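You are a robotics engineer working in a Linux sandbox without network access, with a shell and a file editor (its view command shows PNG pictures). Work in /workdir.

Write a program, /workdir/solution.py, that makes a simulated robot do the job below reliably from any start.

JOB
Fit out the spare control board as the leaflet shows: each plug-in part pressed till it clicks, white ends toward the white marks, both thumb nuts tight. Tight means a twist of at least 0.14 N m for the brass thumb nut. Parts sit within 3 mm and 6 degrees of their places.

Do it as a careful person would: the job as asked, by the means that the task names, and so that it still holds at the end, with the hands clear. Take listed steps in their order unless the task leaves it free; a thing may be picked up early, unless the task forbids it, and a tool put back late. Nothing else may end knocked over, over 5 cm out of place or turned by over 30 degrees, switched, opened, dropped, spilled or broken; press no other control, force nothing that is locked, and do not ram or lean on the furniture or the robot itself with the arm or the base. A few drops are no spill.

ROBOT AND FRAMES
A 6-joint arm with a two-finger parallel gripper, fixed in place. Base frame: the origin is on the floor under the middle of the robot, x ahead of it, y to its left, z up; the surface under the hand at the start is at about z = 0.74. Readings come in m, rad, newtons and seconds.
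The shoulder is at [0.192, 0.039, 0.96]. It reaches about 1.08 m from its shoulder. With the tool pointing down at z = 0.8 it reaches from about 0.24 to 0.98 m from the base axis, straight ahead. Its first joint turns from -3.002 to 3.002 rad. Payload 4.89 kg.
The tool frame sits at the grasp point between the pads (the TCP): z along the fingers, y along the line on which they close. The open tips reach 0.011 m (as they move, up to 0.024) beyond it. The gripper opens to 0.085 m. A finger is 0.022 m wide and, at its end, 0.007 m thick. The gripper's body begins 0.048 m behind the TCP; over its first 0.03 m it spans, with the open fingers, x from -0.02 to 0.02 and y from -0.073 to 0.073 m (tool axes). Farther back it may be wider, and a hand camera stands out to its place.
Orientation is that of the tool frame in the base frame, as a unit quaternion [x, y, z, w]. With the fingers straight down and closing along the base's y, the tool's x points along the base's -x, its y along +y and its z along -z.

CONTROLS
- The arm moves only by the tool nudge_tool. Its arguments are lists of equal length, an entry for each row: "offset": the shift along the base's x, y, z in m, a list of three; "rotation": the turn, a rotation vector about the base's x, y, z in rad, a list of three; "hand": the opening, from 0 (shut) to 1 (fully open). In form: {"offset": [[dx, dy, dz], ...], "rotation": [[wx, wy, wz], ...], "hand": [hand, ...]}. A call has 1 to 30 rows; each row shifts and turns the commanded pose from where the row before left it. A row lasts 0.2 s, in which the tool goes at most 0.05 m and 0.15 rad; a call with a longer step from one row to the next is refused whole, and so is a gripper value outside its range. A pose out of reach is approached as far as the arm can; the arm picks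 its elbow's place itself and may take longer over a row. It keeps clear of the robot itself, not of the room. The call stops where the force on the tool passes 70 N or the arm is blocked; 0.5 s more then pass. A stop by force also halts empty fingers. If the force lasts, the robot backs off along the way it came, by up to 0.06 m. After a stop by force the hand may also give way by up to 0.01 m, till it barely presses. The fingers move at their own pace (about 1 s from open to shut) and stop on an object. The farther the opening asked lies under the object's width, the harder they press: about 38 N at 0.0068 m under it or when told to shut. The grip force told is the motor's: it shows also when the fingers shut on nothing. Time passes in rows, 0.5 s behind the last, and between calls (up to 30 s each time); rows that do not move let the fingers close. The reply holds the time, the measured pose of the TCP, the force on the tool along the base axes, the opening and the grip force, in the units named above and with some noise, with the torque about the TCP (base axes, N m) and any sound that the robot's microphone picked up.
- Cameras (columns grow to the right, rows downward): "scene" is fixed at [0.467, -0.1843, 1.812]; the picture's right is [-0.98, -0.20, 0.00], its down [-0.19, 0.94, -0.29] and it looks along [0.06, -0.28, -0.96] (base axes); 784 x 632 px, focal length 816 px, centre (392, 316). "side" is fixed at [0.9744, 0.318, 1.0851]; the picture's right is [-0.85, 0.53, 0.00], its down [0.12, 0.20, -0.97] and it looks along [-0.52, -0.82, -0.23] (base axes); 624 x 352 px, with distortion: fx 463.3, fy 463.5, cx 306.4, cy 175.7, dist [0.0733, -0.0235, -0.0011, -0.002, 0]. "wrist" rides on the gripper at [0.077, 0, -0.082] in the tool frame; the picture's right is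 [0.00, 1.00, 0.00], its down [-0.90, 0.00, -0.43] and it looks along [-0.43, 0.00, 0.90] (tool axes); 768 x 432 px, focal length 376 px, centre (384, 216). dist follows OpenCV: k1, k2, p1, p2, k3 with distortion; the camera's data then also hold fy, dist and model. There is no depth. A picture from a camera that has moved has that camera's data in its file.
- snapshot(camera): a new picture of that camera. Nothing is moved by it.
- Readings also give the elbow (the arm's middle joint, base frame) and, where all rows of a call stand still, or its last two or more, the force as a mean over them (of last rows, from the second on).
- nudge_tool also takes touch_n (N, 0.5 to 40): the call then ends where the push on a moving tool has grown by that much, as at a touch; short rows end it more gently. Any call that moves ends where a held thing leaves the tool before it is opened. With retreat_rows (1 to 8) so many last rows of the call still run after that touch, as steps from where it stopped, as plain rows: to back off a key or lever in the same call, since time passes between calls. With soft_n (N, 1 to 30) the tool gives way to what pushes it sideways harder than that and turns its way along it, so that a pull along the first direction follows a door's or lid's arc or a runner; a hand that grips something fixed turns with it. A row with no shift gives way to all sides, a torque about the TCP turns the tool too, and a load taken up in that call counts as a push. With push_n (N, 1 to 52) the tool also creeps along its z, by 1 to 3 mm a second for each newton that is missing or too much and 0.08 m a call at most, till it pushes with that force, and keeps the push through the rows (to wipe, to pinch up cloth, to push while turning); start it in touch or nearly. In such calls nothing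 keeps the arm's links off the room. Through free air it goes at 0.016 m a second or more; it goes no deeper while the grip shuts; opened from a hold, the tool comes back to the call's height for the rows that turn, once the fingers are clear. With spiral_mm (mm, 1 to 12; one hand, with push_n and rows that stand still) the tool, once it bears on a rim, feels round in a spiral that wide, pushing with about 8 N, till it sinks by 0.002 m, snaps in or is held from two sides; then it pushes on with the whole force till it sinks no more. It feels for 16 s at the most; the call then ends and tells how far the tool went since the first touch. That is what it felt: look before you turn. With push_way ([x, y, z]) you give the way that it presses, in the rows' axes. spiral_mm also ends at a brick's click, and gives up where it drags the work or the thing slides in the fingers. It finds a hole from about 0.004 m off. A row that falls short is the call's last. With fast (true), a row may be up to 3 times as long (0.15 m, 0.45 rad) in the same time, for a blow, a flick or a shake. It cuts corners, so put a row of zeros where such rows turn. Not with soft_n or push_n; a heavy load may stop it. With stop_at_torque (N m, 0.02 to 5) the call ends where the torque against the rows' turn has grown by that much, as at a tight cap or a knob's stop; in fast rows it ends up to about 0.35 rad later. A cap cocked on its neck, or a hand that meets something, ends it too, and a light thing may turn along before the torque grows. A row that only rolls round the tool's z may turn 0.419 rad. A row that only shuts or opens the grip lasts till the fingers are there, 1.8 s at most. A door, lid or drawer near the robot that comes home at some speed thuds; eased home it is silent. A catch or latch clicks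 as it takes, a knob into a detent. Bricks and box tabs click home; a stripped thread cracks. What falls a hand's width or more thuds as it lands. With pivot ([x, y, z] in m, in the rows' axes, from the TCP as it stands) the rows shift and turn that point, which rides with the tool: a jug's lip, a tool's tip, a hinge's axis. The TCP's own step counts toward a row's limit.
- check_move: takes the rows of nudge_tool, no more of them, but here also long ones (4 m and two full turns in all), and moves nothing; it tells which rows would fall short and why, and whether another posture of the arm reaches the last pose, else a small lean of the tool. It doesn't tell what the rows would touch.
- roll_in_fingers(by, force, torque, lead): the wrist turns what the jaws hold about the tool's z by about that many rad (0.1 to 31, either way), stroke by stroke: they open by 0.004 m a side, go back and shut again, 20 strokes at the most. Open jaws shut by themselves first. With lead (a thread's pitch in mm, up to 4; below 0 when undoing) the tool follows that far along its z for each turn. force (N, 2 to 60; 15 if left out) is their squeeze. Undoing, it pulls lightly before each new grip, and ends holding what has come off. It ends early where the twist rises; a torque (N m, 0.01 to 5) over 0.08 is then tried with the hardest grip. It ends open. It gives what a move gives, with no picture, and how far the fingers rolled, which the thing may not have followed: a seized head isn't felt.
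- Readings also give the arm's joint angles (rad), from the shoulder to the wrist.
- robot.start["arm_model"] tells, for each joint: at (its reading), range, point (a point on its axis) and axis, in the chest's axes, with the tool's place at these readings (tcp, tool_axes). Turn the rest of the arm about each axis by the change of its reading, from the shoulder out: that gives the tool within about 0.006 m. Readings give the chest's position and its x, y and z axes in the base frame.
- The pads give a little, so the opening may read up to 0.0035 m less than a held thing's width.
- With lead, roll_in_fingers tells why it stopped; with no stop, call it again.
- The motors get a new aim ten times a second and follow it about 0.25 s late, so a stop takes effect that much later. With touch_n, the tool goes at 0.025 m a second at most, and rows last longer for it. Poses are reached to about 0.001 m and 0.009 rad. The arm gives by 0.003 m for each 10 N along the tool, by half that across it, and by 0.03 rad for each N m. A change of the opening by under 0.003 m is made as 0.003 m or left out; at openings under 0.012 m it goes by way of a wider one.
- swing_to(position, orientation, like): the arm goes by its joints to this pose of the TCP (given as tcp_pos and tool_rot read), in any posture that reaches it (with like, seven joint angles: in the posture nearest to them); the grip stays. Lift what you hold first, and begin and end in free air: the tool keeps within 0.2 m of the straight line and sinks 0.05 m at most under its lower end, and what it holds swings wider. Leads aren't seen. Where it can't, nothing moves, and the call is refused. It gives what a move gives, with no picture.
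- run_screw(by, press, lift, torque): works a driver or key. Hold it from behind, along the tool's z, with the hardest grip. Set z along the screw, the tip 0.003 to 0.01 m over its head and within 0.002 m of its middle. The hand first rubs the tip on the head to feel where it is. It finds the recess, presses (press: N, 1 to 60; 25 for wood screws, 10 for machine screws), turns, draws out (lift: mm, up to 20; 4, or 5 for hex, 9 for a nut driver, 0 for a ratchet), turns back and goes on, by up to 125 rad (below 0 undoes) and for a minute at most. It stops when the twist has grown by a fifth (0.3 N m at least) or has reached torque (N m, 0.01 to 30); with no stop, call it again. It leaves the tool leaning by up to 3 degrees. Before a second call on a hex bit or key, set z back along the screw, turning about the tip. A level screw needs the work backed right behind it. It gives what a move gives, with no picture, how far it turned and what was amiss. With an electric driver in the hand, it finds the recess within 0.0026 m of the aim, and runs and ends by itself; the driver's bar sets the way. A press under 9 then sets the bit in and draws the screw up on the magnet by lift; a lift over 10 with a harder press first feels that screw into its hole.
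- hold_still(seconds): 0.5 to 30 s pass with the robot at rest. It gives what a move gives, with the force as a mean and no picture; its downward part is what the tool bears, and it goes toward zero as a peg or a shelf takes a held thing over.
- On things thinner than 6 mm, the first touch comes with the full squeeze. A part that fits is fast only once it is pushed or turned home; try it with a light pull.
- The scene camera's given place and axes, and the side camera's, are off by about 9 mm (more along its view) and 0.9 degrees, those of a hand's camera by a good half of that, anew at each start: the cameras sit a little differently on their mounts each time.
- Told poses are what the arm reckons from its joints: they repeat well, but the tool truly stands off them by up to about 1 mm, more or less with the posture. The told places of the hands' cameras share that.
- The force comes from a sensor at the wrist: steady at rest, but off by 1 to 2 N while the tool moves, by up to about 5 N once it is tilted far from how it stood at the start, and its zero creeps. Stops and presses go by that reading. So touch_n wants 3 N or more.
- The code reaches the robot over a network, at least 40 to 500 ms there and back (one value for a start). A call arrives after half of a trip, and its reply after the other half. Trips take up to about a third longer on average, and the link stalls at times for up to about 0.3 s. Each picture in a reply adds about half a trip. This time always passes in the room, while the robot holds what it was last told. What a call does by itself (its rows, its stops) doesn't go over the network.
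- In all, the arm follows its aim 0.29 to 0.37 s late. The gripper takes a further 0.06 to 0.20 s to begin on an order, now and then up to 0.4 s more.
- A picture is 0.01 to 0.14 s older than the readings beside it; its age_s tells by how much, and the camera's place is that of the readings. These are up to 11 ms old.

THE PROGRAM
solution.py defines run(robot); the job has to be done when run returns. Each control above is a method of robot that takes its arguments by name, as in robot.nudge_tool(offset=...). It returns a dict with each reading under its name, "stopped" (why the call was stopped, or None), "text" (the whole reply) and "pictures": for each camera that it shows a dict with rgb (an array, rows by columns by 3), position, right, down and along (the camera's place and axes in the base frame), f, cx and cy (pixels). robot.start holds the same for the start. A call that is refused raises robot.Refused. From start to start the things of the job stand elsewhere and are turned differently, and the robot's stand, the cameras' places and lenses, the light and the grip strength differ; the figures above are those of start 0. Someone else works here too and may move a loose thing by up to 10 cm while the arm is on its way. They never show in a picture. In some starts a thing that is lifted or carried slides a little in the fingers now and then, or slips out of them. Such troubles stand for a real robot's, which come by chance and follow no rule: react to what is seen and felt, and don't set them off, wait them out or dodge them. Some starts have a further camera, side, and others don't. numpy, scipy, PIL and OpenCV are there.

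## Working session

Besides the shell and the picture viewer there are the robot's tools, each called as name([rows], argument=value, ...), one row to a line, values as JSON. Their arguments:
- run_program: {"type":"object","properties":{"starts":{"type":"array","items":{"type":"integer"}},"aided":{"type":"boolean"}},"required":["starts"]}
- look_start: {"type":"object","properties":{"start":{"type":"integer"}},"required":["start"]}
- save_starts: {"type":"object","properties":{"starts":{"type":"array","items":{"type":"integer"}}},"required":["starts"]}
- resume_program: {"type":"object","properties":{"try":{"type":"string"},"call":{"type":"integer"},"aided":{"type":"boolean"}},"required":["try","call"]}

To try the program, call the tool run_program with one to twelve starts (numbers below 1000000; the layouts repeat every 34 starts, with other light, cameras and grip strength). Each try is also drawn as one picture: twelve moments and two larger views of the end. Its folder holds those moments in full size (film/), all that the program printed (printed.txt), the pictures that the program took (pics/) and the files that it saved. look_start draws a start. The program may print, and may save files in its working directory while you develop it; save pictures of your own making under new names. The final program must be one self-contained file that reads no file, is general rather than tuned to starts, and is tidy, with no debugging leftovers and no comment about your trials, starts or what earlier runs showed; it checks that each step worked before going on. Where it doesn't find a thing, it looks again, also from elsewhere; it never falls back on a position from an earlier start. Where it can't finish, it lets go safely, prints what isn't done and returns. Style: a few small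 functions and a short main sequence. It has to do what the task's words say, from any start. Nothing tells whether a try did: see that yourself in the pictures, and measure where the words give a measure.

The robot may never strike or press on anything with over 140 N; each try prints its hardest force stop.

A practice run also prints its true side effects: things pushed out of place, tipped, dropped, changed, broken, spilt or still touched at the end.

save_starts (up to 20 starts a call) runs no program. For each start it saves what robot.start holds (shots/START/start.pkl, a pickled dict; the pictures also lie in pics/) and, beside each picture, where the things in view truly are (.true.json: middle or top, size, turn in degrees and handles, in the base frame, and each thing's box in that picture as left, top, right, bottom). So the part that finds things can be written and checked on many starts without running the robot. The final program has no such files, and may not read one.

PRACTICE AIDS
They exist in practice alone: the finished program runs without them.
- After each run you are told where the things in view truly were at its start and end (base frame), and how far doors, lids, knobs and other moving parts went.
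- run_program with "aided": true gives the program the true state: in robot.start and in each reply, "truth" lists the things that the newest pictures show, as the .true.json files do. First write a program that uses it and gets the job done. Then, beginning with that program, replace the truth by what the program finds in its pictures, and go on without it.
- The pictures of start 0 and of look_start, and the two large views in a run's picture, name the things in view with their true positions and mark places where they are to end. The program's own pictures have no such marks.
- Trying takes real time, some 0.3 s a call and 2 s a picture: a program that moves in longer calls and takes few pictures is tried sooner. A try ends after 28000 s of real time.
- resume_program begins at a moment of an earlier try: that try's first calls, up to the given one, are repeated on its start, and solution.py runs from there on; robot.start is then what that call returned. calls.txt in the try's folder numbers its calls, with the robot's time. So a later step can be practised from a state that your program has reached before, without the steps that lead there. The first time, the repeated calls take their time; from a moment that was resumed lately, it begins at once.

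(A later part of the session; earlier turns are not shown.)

run_program(starts=[1], aided=true)

```text
start 1: the program ran to its end; ended at 26 s after 26 calls; force stops 0; side effects: none; picture: runs/004_start1/film.png
truly, at the start (base frame, m): vented hood middle [0.798, -0.478, 0.767], turned 0.0 degrees; stepper driver middle [0.925, -0.028, 0.748], turned 63.0 degrees; stepper driver middle [0.856, 0.227, 0.748], turned -104.0 degrees; stepper driver middle [0.936, -0.144, 0.748], turned -151.0 degrees; stepper driver middle [0.696, -0.008, 0.748], turned -161.0 degrees; processor module middle [0.628, -0.04, 0.748], turned 123.0 degrees; orange relay middle [0.913, 0.175, 0.748], turned -39.0 degrees; orange relay middle [0.768, 0.182, 0.748], turned -61.0 degrees; red fuse middle [0.925, -0.198, 0.742], turned -167.0 degrees; blue fuse middle [0.588, -0.16, 0.742], turned -166.0 degrees; yellow fuse middle [0.669, -0.142, 0.742], turned -1.0 degrees; brass thumb nut middle [0.642, -0.406, 0.747], turned 149.0 degrees; brass thumb nut middle [0.688, -0.3, 0.747], turned 54.0 degrees; module holder middle [0.802, 0.08, 0.747], turned -90.0 degrees
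truly, at the end (base frame, m): vented hood middle [0.798, -0.478, 0.767], turned 0.0 degrees; stepper driver middle [0.925, -0.028, 0.748], turned 63.0 degrees; stepper driver middle [0.856, 0.227, 0.748], turned -104.0 degrees; stepper driver middle [0.936, -0.144, 0.748], turned -151.0 degrees; stepper driver middle [0.696, -0.008, 0.748], turned -161.0 degrees; processor module middle [0.628, -0.04, 0.748], turned 123.0 degrees; orange relay middle [0.913, 0.175, 0.748], turned -39.0 degrees; orange relay middle [0.768, 0.182, 0.748], turned -61.0 degrees; blue fuse middle [0.588, -0.16, 0.742], turned -166.0 degrees; yellow fuse middle [0.669, -0.142, 0.742], turned -1.0 degrees; brass thumb nut middle [0.642, -0.406, 0.747], turned 149.0 degrees; brass thumb nut middle [0.688, -0.3, 0.747], turned 54.0 degrees; fuse and hood holder middle [0.798, -0.449, 0.756], turned -90.0 degrees; control board leaflet middle [1.078, -0.099, 0.873], turned -89.0 degrees; bar towel middle [0.943, -0.662, 0.76], its own corners [[0.903, -0.545, 0.741], [0.985, -0.621, 0.741], [0.937, -0.751, 0.741], [0.826, -0.698, 0.743]], 27% lying open; module holder middle [0.802, 0.08, 0.747], turned -90.0 degrees
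truly, parts that move: light switch rocker turns from -7 (shut) to 7 (open) degrees: 7 at the start, 7 to 7 on the way, 7 at the end
[ 0.          0.97553454  0.         -0.2198462 ]
taken dict_keys(['stopped', 'text', 'taken', 'truth', 'pictures'])
t: 19.0
tcp_pos: [0.6792, 0.0707, 0.7839]
tool_rot: [0.0, 1.0, -0.001, 0.001]
wrist_force: [-0.1, -0.2, 1.0]
torque: [0.04, -0.01, 0.01]
gripper_width: 0.0851
finger_force: 0.1
joint angles: [-0.103, 0.599, 0.0, 1.787, 2.389, 1.571, -0.103]
elbow: [0.2991, -0.018, 1.311]
joints allow a turn about the tool's z of: [3.142, -2.967]
chest position: [-0.0002, 0.0, 0.96]
chest axes: [[1.0, -0.0001, 0.0], [0.0001, 1.0, 0.0], [0.0, 0.0, 1.0]] [] [ 0.681308 -0.03      0.785455] [0. 1. 0. 0.]
taken dict_keys(['stopped', 'text', 'taken', 'truth', 'pictures'])
t: 20.6
tcp_pos: [0.6801, -0.0493, 0.7842]
tool_rot: [0.0, 1.0, 0.001, 0.002]
wrist_force: [-0.1, -0.5, 0.8]
torque: [0.07, 0.0, 0.0]
gripper_width: 0.0851
finger_force: 0.0
joint angles: [-0.297, 0.595, 0.0, 1.792, 2.391, 1.569, -0.298]
elbow: [0.2902, -0.063, 1.3122]
joints allow a turn about the tool's z of: [3.316, -2.618]
chest position: [-0.0001, 0.0, 0.96]
chest axes: [[1.0, -0.0001, 0.0], [0.0001, 1.0, 0.0], [0.0, 0.0, 1.0]] [] [ 0.681308 -0.15      0.785455] [0. 1. 0. 0.]
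taken dict_keys(['stopped', 'text', 'taken', 'truth', 'pictures'])
t: 23.2
tcp_pos: [0.6751, -0.2482, 0.7941]
tool_rot: [0.0, 1.0, 0.0, 0.002]
wrist_force: [-0.3, -0.8, 0.2]
torque: [0.12, -0.04, 0.0]
gripper_width: 0.0851
finger_force: 0.1
joint angles: [-0.586, 0.651, 0.0, 1.653, 2.306, 1.569, -0.588]
elbow: [0.2781, -0.137, 1.2981]
joints allow a turn about the tool's z of: [3.491, -2.443]
chest position: [-0.0001, 0.0, 0.96]
chest axes: [[1.0, 0.0, 0.0], [0.0, 1.0, 0.0], [0.0, 0.0, 1.0]] [] [ 0.677024 -0.35      0.79449 ] [0. 1. 0. 0.]
taken dict_keys(['stopped', 'text', 'taken', 'truth', 'pictures'])
t: 26.0
tcp_pos: [0.8122, -0.3364, 0.8539]
tool_rot: [0.0, 0.982, -0.001, -0.19]
wrist_force: [0.2, -0.4, 0.6]
torque: [0.06, 0.02, -0.02]
gripper_width: 0.0851
finger_force: 0.2
joint angles: [-0.527, 1.365, 0.0, 0.04, 1.072, 1.761, -0.496]
elbow: [0.423, -0.2031, 1.0471]
out of reach, approached as far as the arm can: row 5 (row 5: joint 3 at its end (1 is at the shoulder); short by 0.025 m and 0.052 rad)
joints allow a turn about the tool's z of: [3.491, -2.443]
chest position: [-0.0001, 0.0, 0.96]
chest axes: [[1.0, 0.0, 0.0], [0.0, 1.0, 0.0], [0.0, 0.0, 1.0]] [] [ 0.83449495 -0.45        0.86288235] [ 0.          0.97553454  0.         -0.2198462 ]
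taken dict_keys(['stopped', 'text', 'taken', 'truth', 'pictures'])
```

```bash
cd /workdir; ls runs/004_start1 runs/004_start1/pics; grep -v "^chest\|^elbow\|^torque\|^gripper\|^finger\|^taken" runs/004_start1/printed.txt | cut -c1-260 | head -70; cat runs/004_start1/calls.txt | head -5 | cut -c1-200
```

```text
runs/004_start1:
calls.txt
film
film.png
pics
printed.txt
solution.py

runs/004_start1/pics:
000_scene.json
000_scene.png
000_side.json
000_side.png
000_wrist.json
000_wrist.png
002_wrist.json
002_wrist.png
004_wrist.json
004_wrist.png
007_wrist.json
007_wrist.png
009_wrist.json
009_wrist.png
011_wrist.json
011_wrist.png
014_wrist.json
014_wrist.png
016_wrist.json
016_wrist.png
018_wrist.json
018_wrist.png
020_wrist.json
020_wrist.png
023_wrist.json
023_wrist.png
025_wrist.json
025_wrist.png
027_wrist.json
027_wrist.png
030_wrist.json
030_wrist.png
/workdir/runs/004_start1 ['.link', 'solution.py', 'printed.txt', 'pics'] 3.13.15 (main, Aug  5 2026, 12:25:43) [GCC 15.3.0] ['Refused', 'start']
t: 2.6
tcp_pos: [0.8346, -0.1604, 0.8928]
tool_rot: [0.0, 0.976, 0.0, -0.219]
wrist_force: [-0.3, -0.4, 0.6]
joint angles: [-0.332, 1.257, 0.0, 0.157, 0.993, 1.71, -0.302]
joints allow a turn about the tool's z of: [3.316, -2.618]
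t: 4.0
tcp_pos: [0.8344, -0.1002, 0.8134]
tool_rot: [0.0, 0.975, -0.001, -0.221]
wrist_force: [0.3, 0.4, 2.0]
joint angles: [-0.265, 1.185, 0.0, 0.503, 1.258, 1.686, -0.241]
joints allow a turn about the tool's z of: [3.142, -2.793]
t: 6.3
tcp_pos: [0.8347, -0.2193, 0.8124]
tool_rot: [0.0, 0.976, 0.0, -0.22]
wrist_force: [-0.6, -0.2, 0.9]
joint angles: [-0.393, 1.323, 0.0, 0.229, 1.14, 1.737, -0.36]
joints allow a turn about the tool's z of: [3.316, -2.618]
t: 9.3
tcp_pos: [0.9487, -0.1601, 1.0155]
tool_rot: [0.001, 0.976, -0.001, 0.216]
wrist_force: [-0.5, -0.5, -0.7]
joint angles: [-0.368, 0.822, 0.0, 0.887, 2.121, 1.421, -0.335]
joints allow a turn about the tool's z of: [3.316, -2.618]
t: 10.9
tcp_pos: [1.0459, -0.0702, 0.9824]
tool_rot: [0.001, 0.976, -0.002, 0.216]
wrist_force: [-0.6, -0.6, -0.9]
joint angles: [-0.23, 1.201, 0.0, 0.251, 1.878, 1.478, -0.208]
joints allow a turn about the tool's z of: [3.142, -2.793]
t: 12.1
tcp_pos: [1.0439, -0.1503, 0.9807]
tool_rot: [0.001, 0.976, 0.0, 0.217]
wrist_force: [-0.5, -1.1, -0.5]
joint angles: [-0.319, 1.316, 0.0, 0.019, 1.754, 1.438, -0.29]
out of reach, approached as far as the arm can: row 2 (row 2: joint 3 at its end (1 is at the shoulder); short by 0.012 m and 0.0 rad)
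joints allow a turn about the tool's z of: [3.316, -2.618]
t: 13.3
tcp_pos: [1.0073, -0.149, 0.9074]
tool_rot: [-0.001, 0.991, 0.0, 0.133]
wrist_force: [0.1, -0.5, 0.6]
joint angles: [-0.318, 1.204, 0.0, 0.358, 1.817, 1.489, -0.309]
joints allow a turn about the tool's z of: [3.316, -2.618]
t: 15.0
tcp_pos: [1.0072, 0.0317, 0.906]
tool_rot: [-0.001, 0.991, -0.001, 0.132]
wrist_force: [-0.7, -1.0, -0.1]
joint angles: [-0.117, 1.14, 0.0, 0.492, 1.897, 1.541, -0.113]
joints allow a turn about the tool's z of: [3.142, -2.793]
t: 17.0
tcp_pos: [0.8327, 0.1816, 0.8417]
tool_rot: [-0.001, 0.977, -0.002, -0.214]
wrist_force: [-1.0, -0.5, 1.7]
joint angles: [0.054, 1.227, 0.0, 0.344, 1.14, 1.552, 0.049]
joints allow a turn about the tool's z of: [2.967, -2.967]
t: 19.0
tcp_pos: [0.6792, 0.0707, 0.7839]
tool_rot: [0.0, 1.0, -0.001, 0.001]
wrist_force: [-0.1, -0.2, 1.0]
joint angles: [-0.103, 0.599, 0.0, 1.787, 2.389, 1.571, -0.103]
joints allow a turn about the tool's z of: [3.142, -2.967]
t: 20.6
tcp_pos: [0.6801, -0.0493, 0.7842]
tool_rot: [0.0, 1.0, 0.001, 0.002]
wrist_force: [-0.1, -0.5, 0.8]
joint angles: [-0.297, 0.595, 0.0, 1.792, 2.391, 1.569, -0.298]
joints allow a turn about the tool's z of: [3.316, -2.618]
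t: 23.2
tcp_pos: [0.6751, -0.2482, 0.7941]
1 2.6 s nudge_tool
2 2.7 s snapshot
3 4.0 s nudge_tool
4 4.1 s snapshot
5 6.3 s nudge_tool
```

```bash
cd /workdir; cat > mont.py <<'E'
import sys,cv2,numpy as np
def mont(files,out,cols=2,scale=1.0):
    ims=[cv2.imread(f) if isinstance(f,str) else f for f in files]
    ims=[cv2.resize(i,None,fx=scale,fy=scale,interpolation=cv2.INTER_CUBIC if scale>1 else cv2.INTER_AREA) for i in ims]
    H=max(i.shape[0] for i in ims);W=max(i.shape[1] for i in ims)
    rows=(len(ims)+cols-1)//cols
    M=np.zeros((rows*H,cols*W,3),np.uint8)
    for k,i in enumerate(ims): M[k//cols*H:k//cols*H+i.shape[0],k%cols*W:k%cols*W+i.shape[1]]=i
    cv2.imwrite(out,M)
if __name__=='__main__':
    mont(sys.argv[4:],sys.argv[1],int(sys.argv[2]),float(sys.argv[3]))
E
P=runs/004_start1/pics; python3 mont.py tmp/a.png 2 1.0 $P/00[2479]_wrist.png $P/01[14]_wrist.png;  python3 mont.py tmp/b.png 2 1.0 $P/01[68]_wrist.png $P/02[0357]_wrist.png $P/030_wrist.png
```

```text
(no output)
```

View /workdir/tmp/a.png

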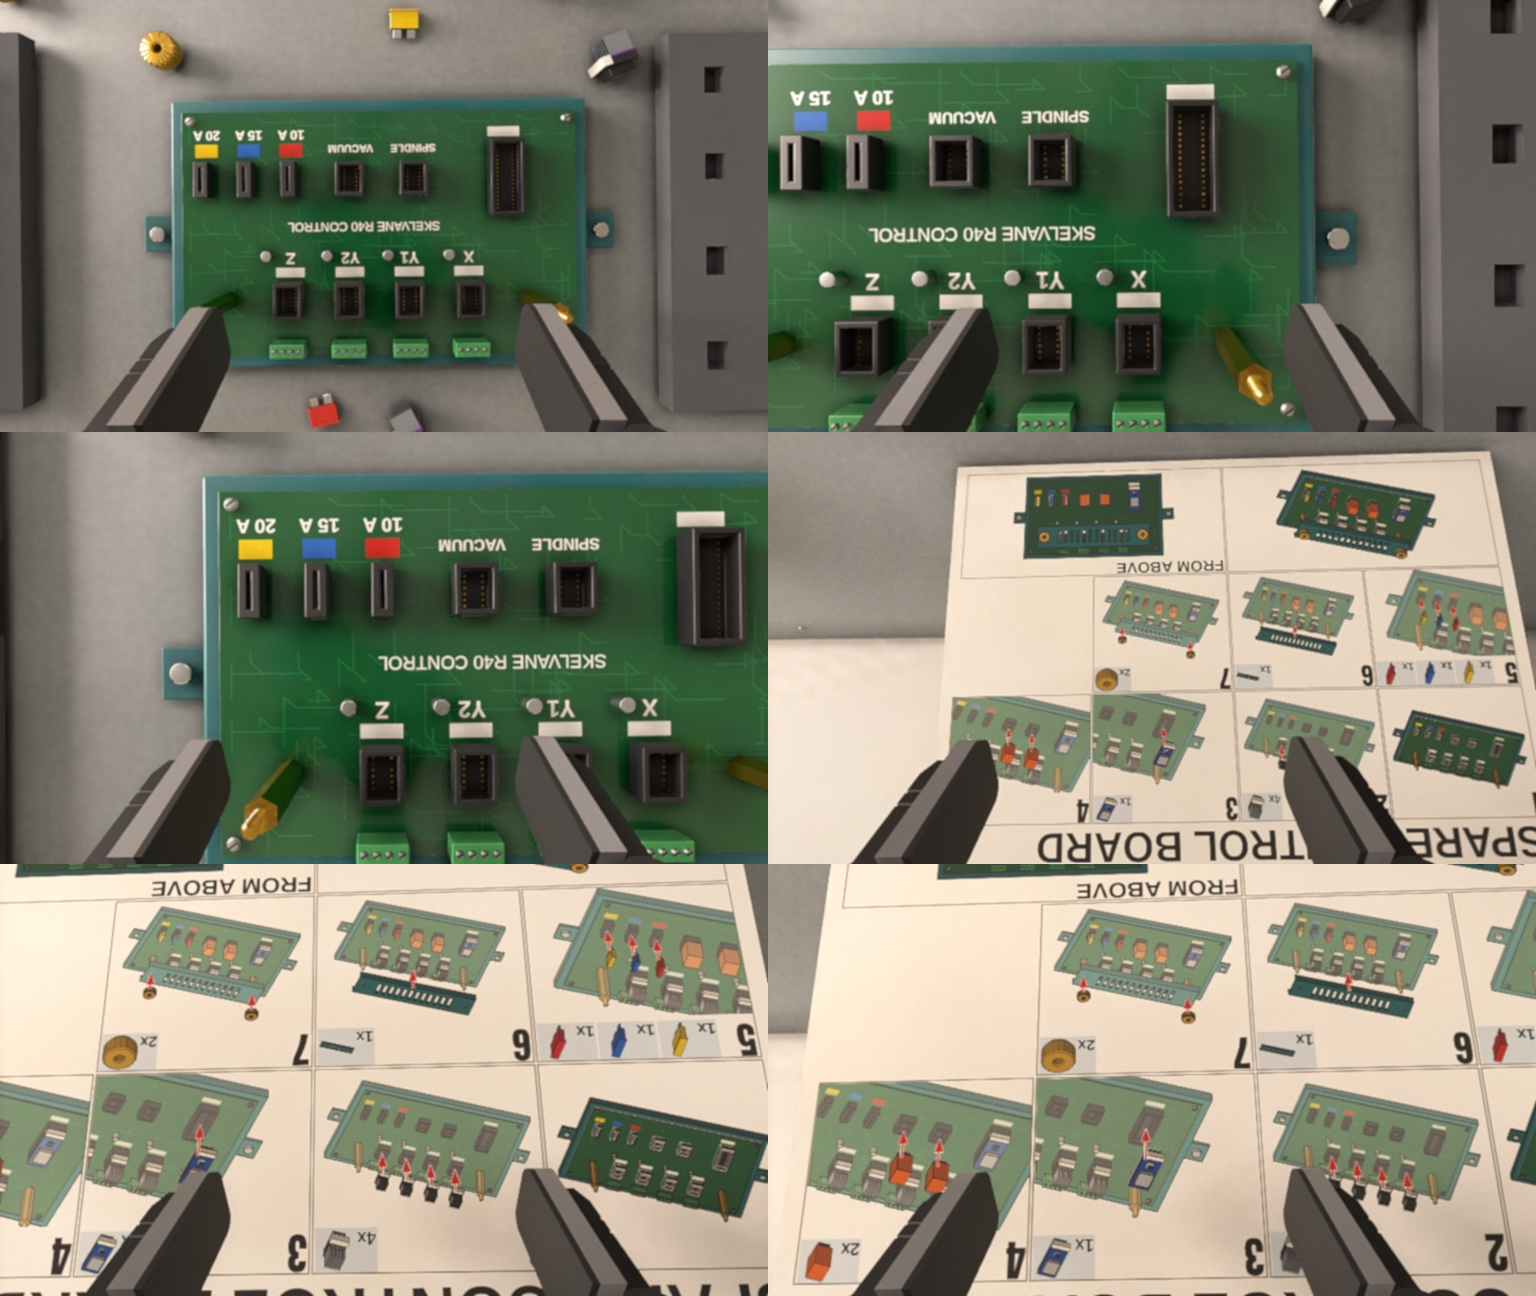

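View /workdir/tmp/b.png

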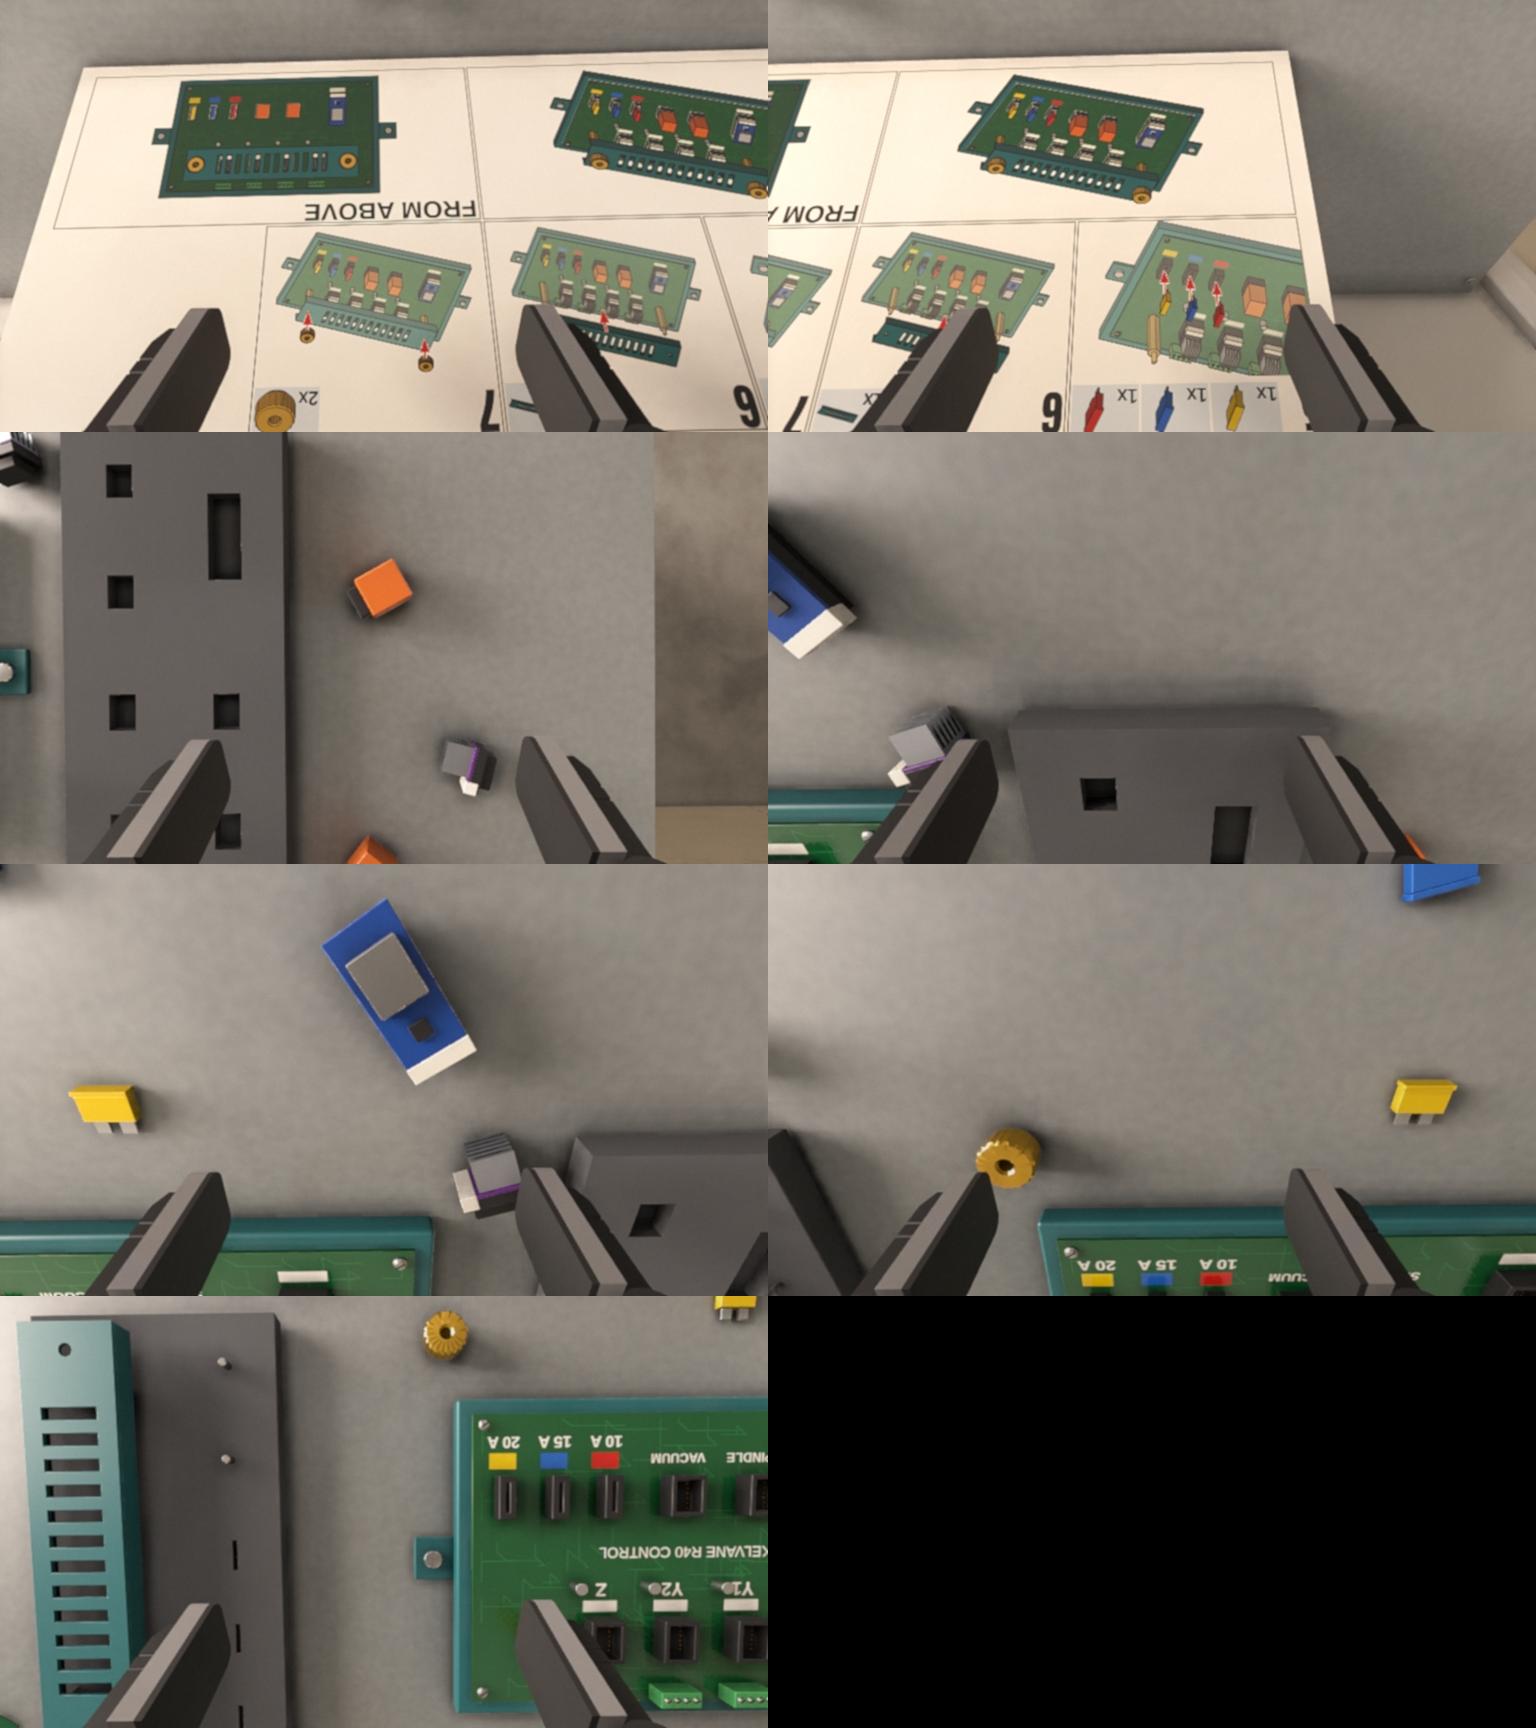

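View /workdir/tmp/m1.jpg

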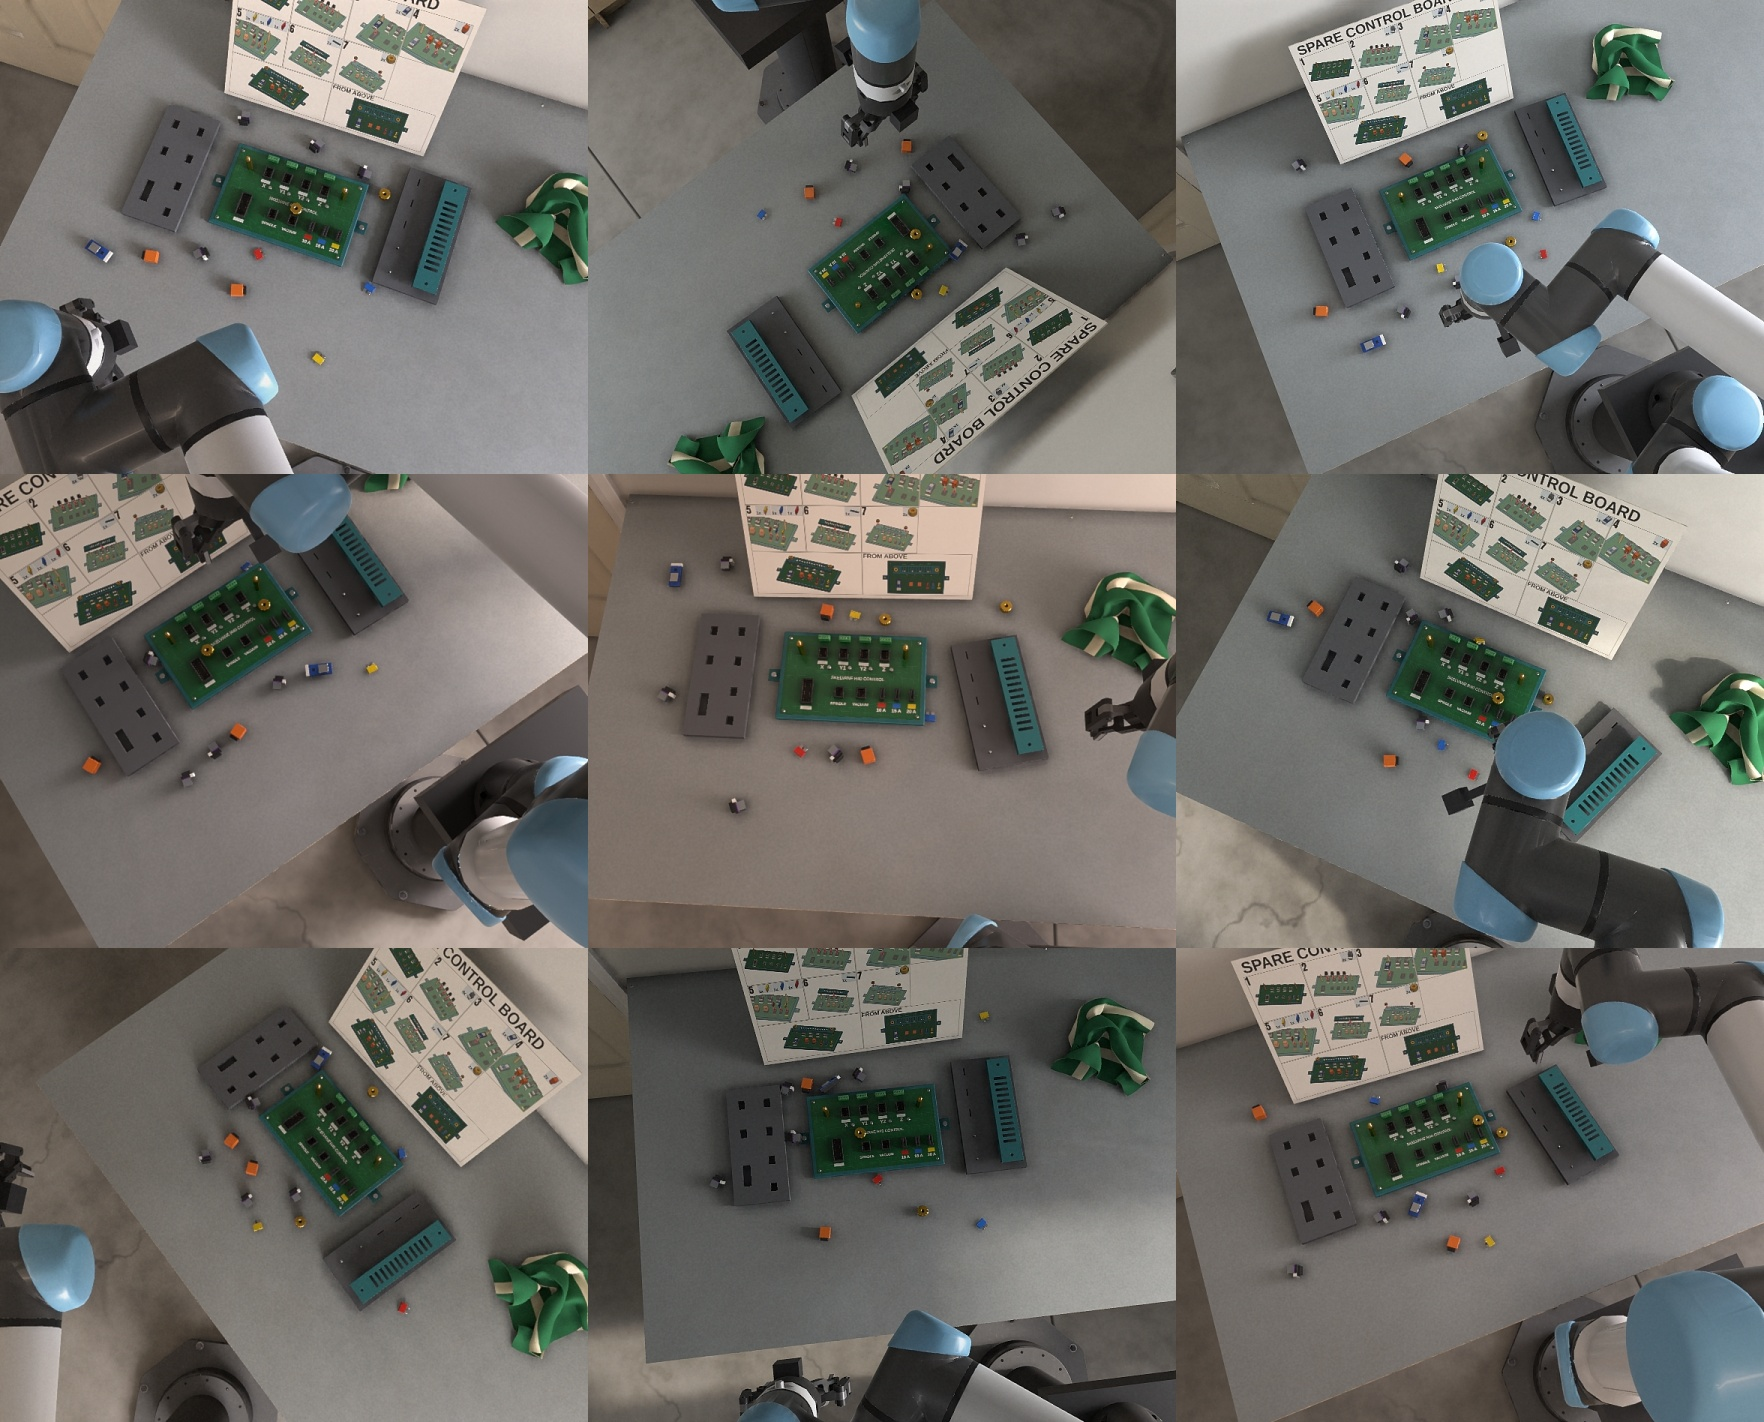

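```bash
cd /workdir; cat > /tmp/awk.py <<'E'
import json,glob,cv2,numpy as np,sys,pickle
sys.path.insert(0,'/workdir')
from mont import mont
norm={'stepper driver':(96,.748),'processor module':(0,.748),'orange relay':(90,.748),'red fuse':(87,.742),'blue fuse':(87,.742),'yellow fuse':(87,.742),'brass thumb nut':(0,.747)}
ims=[];sizes=set()
for s in range(34):
    d=pickle.load(open(f'shots/{s}/start.pkl','rb'))
    w=d['pictures']['wrist']; 
    print(s,w['f'],w['cx'],w['cy'],w['rgb'].shape,[k for k in w if k not in('position','right','down','along','f','cx','cy','rgb','age_s')],np.round(np.array(w['position'])-d['tcp_pos'],4),w['along'],d['pictures']['scene']['f'],d['pictures']['scene']['rgb'].shape,list(d['pictures']['scene'])[7:-1])
    for t in json.load(open(f'shots/{s}/pics/000_scene.true.json'))['things']:
        if 'size' in t: sizes.add((t['name'],tuple(t['size'])))
        if t['name'] in norm and (t['tilt'],t['centre'][2])!=norm[t['name']] and not (t['name'][:5]=='brass' and t['tilt']==0) and not(t['name'][:5]=='orang' and t['tilt']==90):
            best=None
            for c in('scene','wrist'):
                for u in json.load(open(f'shots/{s}/pics/000_{c}.true.json'))['things']:
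                    if u['centre']==t['centre'] and 'box' in u:
                        b=u['box'];im=cv2.imread(f'shots/{s}/pics/000_{c}.png')
                        cr=cv2.getRectSubPix(im,(80,80),((b[0]+b[2])/2,(b[1]+b[3])/2))
                        if best is None: best=cv2.resize(cr,None,fx=3,fy=3,interpolation=cv2.INTER_CUBIC)
            if best is None: print('   hidden',s,t);continue
            cv2.putText(best,f"{s} {t['name'][:6]} {t['tilt']} {t['centre'][2]}",(3,14),0,.5,(0,255,255),1)
            ims.append(best)
mont(ims,'tmp/a.png',6);print(sizes)
E
python3 /tmp/awk.py
```

```text
0 375.7 384.0 216.0 (432, 768, 3) [] [-0.0771  0.0006  0.0814] [ 0.4284 -0.0016 -0.9035] 815.9 (632, 784, 3) ['age_s']
1 375.7 384.0 216.0 (432, 768, 3) [] [-0.0771 -0.0004  0.0816] [ 4.311e-01 -3.000e-04 -9.023e-01] 868.2 (632, 784, 3) ['age_s']
2 375.7 384.0 216.0 (432, 768, 3) [] [-0.0766  0.      0.0816] [ 4.311e-01  8.000e-04 -9.023e-01] 718.5 (632, 784, 3) ['age_s']
3 375.7 384.0 216.0 (432, 768, 3) [] [-0.077  -0.0001  0.0816] [ 4.313e-01 -2.000e-04 -9.022e-01] 607.7 (632, 784, 3) ['age_s']
4 375.7 384.0 216.0 (432, 768, 3) [] [-0.0754  0.0002  0.0794] [ 0.4297 -0.0018 -0.903 ] 691.5 (632, 784, 3) ['age_s']
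5 375.7 384.0 216.0 (432, 768, 3) [] [-0.0764 -0.0001  0.0816] [ 4.314e-01 -4.000e-04 -9.021e-01] 652.4 (632, 784, 3) ['age_s']
6 375.7 384.0 216.0 (432, 768, 3) [] [-0.077  -0.0004  0.0816] [ 0.4316 -0.     -0.902 ] 862.7 (632, 784, 3) ['age_s']
7 375.7 384.0 216.0 (432, 768, 3) [] [-0.0772 -0.0003  0.0815] [ 0.4303  0.001  -0.9026] 868.2 (632, 784, 3) ['age_s']
8 375.7 384.0 216.0 (432, 768, 3) [] [-0.0772  0.0004  0.0816] [ 0.4301 -0.     -0.9028] 728.0 (632, 784, 3) ['age_s']
9 375.7 384.0 216.0 (432, 768, 3) [] [-0.077  -0.0002  0.0813] [ 0.4309  0.0016 -0.9024] 740.0 (632, 784, 3) ['age_s']
10 375.7 384.0 216.0 (432, 768, 3) [] [-0.0764 -0.0001  0.0818] [ 4.284e-01  6.000e-04 -9.035e-01] 668.5 (632, 784, 3) ['age_s']
11 375.7 384.0 216.0 (432, 768, 3) [] [-0.077  -0.0005  0.0815] [ 4.275e-01  2.000e-04 -9.040e-01] 868.2 (632, 784, 3) ['age_s']
12 375.7 384.0 216.0 (432, 768, 3) [] [-0.0771  0.0002  0.0813] [ 0.4297 -0.0014 -0.903 ] 767.7 (632, 784, 3) ['age_s']
13 375.7 384.0 216.0 (432, 768, 3) [] [-0.0772 -0.0001  0.0817] [ 4.313e-01 -2.000e-04 -9.022e-01] 821.6 (632, 784, 3) ['age_s']
14 375.7 384.0 216.0 (432, 768, 3) [] [-0.0769 -0.0004  0.0817] [ 4.283e-01  6.000e-04 -9.037e-01] 749.2 (632, 784, 3) ['age_s']
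15 375.7 384.0 216.0 (432, 768, 3) [] [-0.0769 -0.0004  0.0815] [ 0.4299  0.0023 -0.9029] 691.1 (632, 784, 3) ['age_s']
16 375.7 384.0 216.0 (432, 768, 3) [] [-0.0766  0.0006  0.0816] [ 4.294e-01  6.000e-04 -9.031e-01] 736.4 (632, 784, 3) ['age_s']
17 375.7 384.0 216.0 (432, 768, 3) [] [-0.0768 -0.0004  0.0817] [ 4.303e-01 -3.000e-04 -9.027e-01] 734.8 (632, 784, 3) ['age_s']
18 375.7 384.0 216.0 (432, 768, 3) [] [-0.0765  0.      0.0817] [ 4.295e-01 -2.000e-04 -9.031e-01] 687.2 (632, 784, 3) ['age_s']
19 375.7 384.0 216.0 (432, 768, 3) [] [-0.0762  0.0005  0.0818] [ 0.4294 -0.001  -0.9031] 783.8 (632, 784, 3) ['age_s']
20 375.7 384.0 216.0 (432, 768, 3) [] [-0.0763  0.      0.0814] [ 4.307e-01 -3.000e-04 -9.025e-01] 865.1 (632, 784, 3) ['age_s']
21 375.7 384.0 216.0 (432, 768, 3) [] [-0.0771  0.0008  0.0816] [ 0.4308 -0.0017 -0.9025] 608.8 (632, 784, 3) ['age_s']
22 375.7 384.0 216.0 (432, 768, 3) [] [-0.0772 -0.0001  0.0819] [ 4.316e-01  5.000e-04 -9.021e-01] 675.5 (632, 784, 3) ['age_s']
23 375.7 384.0 216.0 (432, 768, 3) [] [-0.0767  0.      0.0815] [ 0.4315  0.0022 -0.9021] 735.4 (632, 784, 3) ['age_s']
24 375.7 384.0 216.0 (432, 768, 3) [] [-0.0772 -0.0004  0.0818] [ 4.300e-01 -5.000e-04 -9.029e-01] 868.2 (632, 784, 3) ['age_s']
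25 375.7 384.0 216.0 (432, 768, 3) [] [-0.0771 -0.0004  0.0814] [ 0.4283 -0.0013 -0.9036] 817.3 (632, 784, 3) ['age_s']
26 375.7 384.0 216.0 (432, 768, 3) [] [-0.0805 -0.0008  0.08  ] [ 0.4304  0.0012 -0.9026] 843.1 (632, 784, 3) ['age_s']
27 375.7 384.0 216.0 (432, 768, 3) [] [-0.0768 -0.0003  0.0817] [ 0.4291 -0.     -0.9032] 709.0 (632, 784, 3) ['age_s']
28 375.7 384.0 216.0 (432, 768, 3) [] [-0.0769  0.0002  0.0813] [ 4.325e-01  7.000e-04 -9.016e-01] 705.7 (632, 784, 3) ['age_s']
29 375.7 384.0 216.0 (432, 768, 3) [] [-0.0771 -0.0003  0.0819] [ 4.304e-01  3.000e-04 -9.026e-01] 829.4 (632, 784, 3) ['age_s']
30 375.7 384.0 216.0 (432, 768, 3) [] [-0.0766  0.0005  0.0817] [ 4.306e-01 -6.000e-04 -9.025e-01] 836.8 (632, 784, 3) ['age_s']
31 375.7 384.0 216.0 (432, 768, 3) [] [-0.0766 -0.0002  0.0816] [ 4.308e-01  3.000e-04 -9.024e-01] 788.4 (632, 784, 3) ['age_s']
32 375.7 384.0 216.0 (432, 768, 3) [] [-0.0771  0.0002  0.0818] [ 4.296e-01  1.000e-04 -9.030e-01] 790.9 (632, 784, 3) ['age_s']
33 375.7 384.0 216.0 (432, 768, 3) [] [-0.0772  0.0004  0.0815] [ 0.4301  0.0028 -0.9028] 756.7 (632, 784, 3) ['age_s']
{('vented hood', (0.216, 0.044, 0.013)), ('red fuse', (0.005, 0.019, 0.019)), ('blue fuse', (0.005, 0.019, 0.019)), ('orange relay', (0.017, 0.02, 0.028)), ('yellow fuse', (0.005, 0.019, 0.019)), ('brass thumb nut', (0.022, 0.022, 0.014)), ('fuse and hood holder', (0.125, 0.24, 0.032)), ('module holder', (0.11, 0.24, 0.014)), ('stepper driver', (0.017, 0.023, 0.026)), ('processor module', (0.021, 0.049, 0.016)), ('control board leaflet', (0.42, 0.193, 0.265))}
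```

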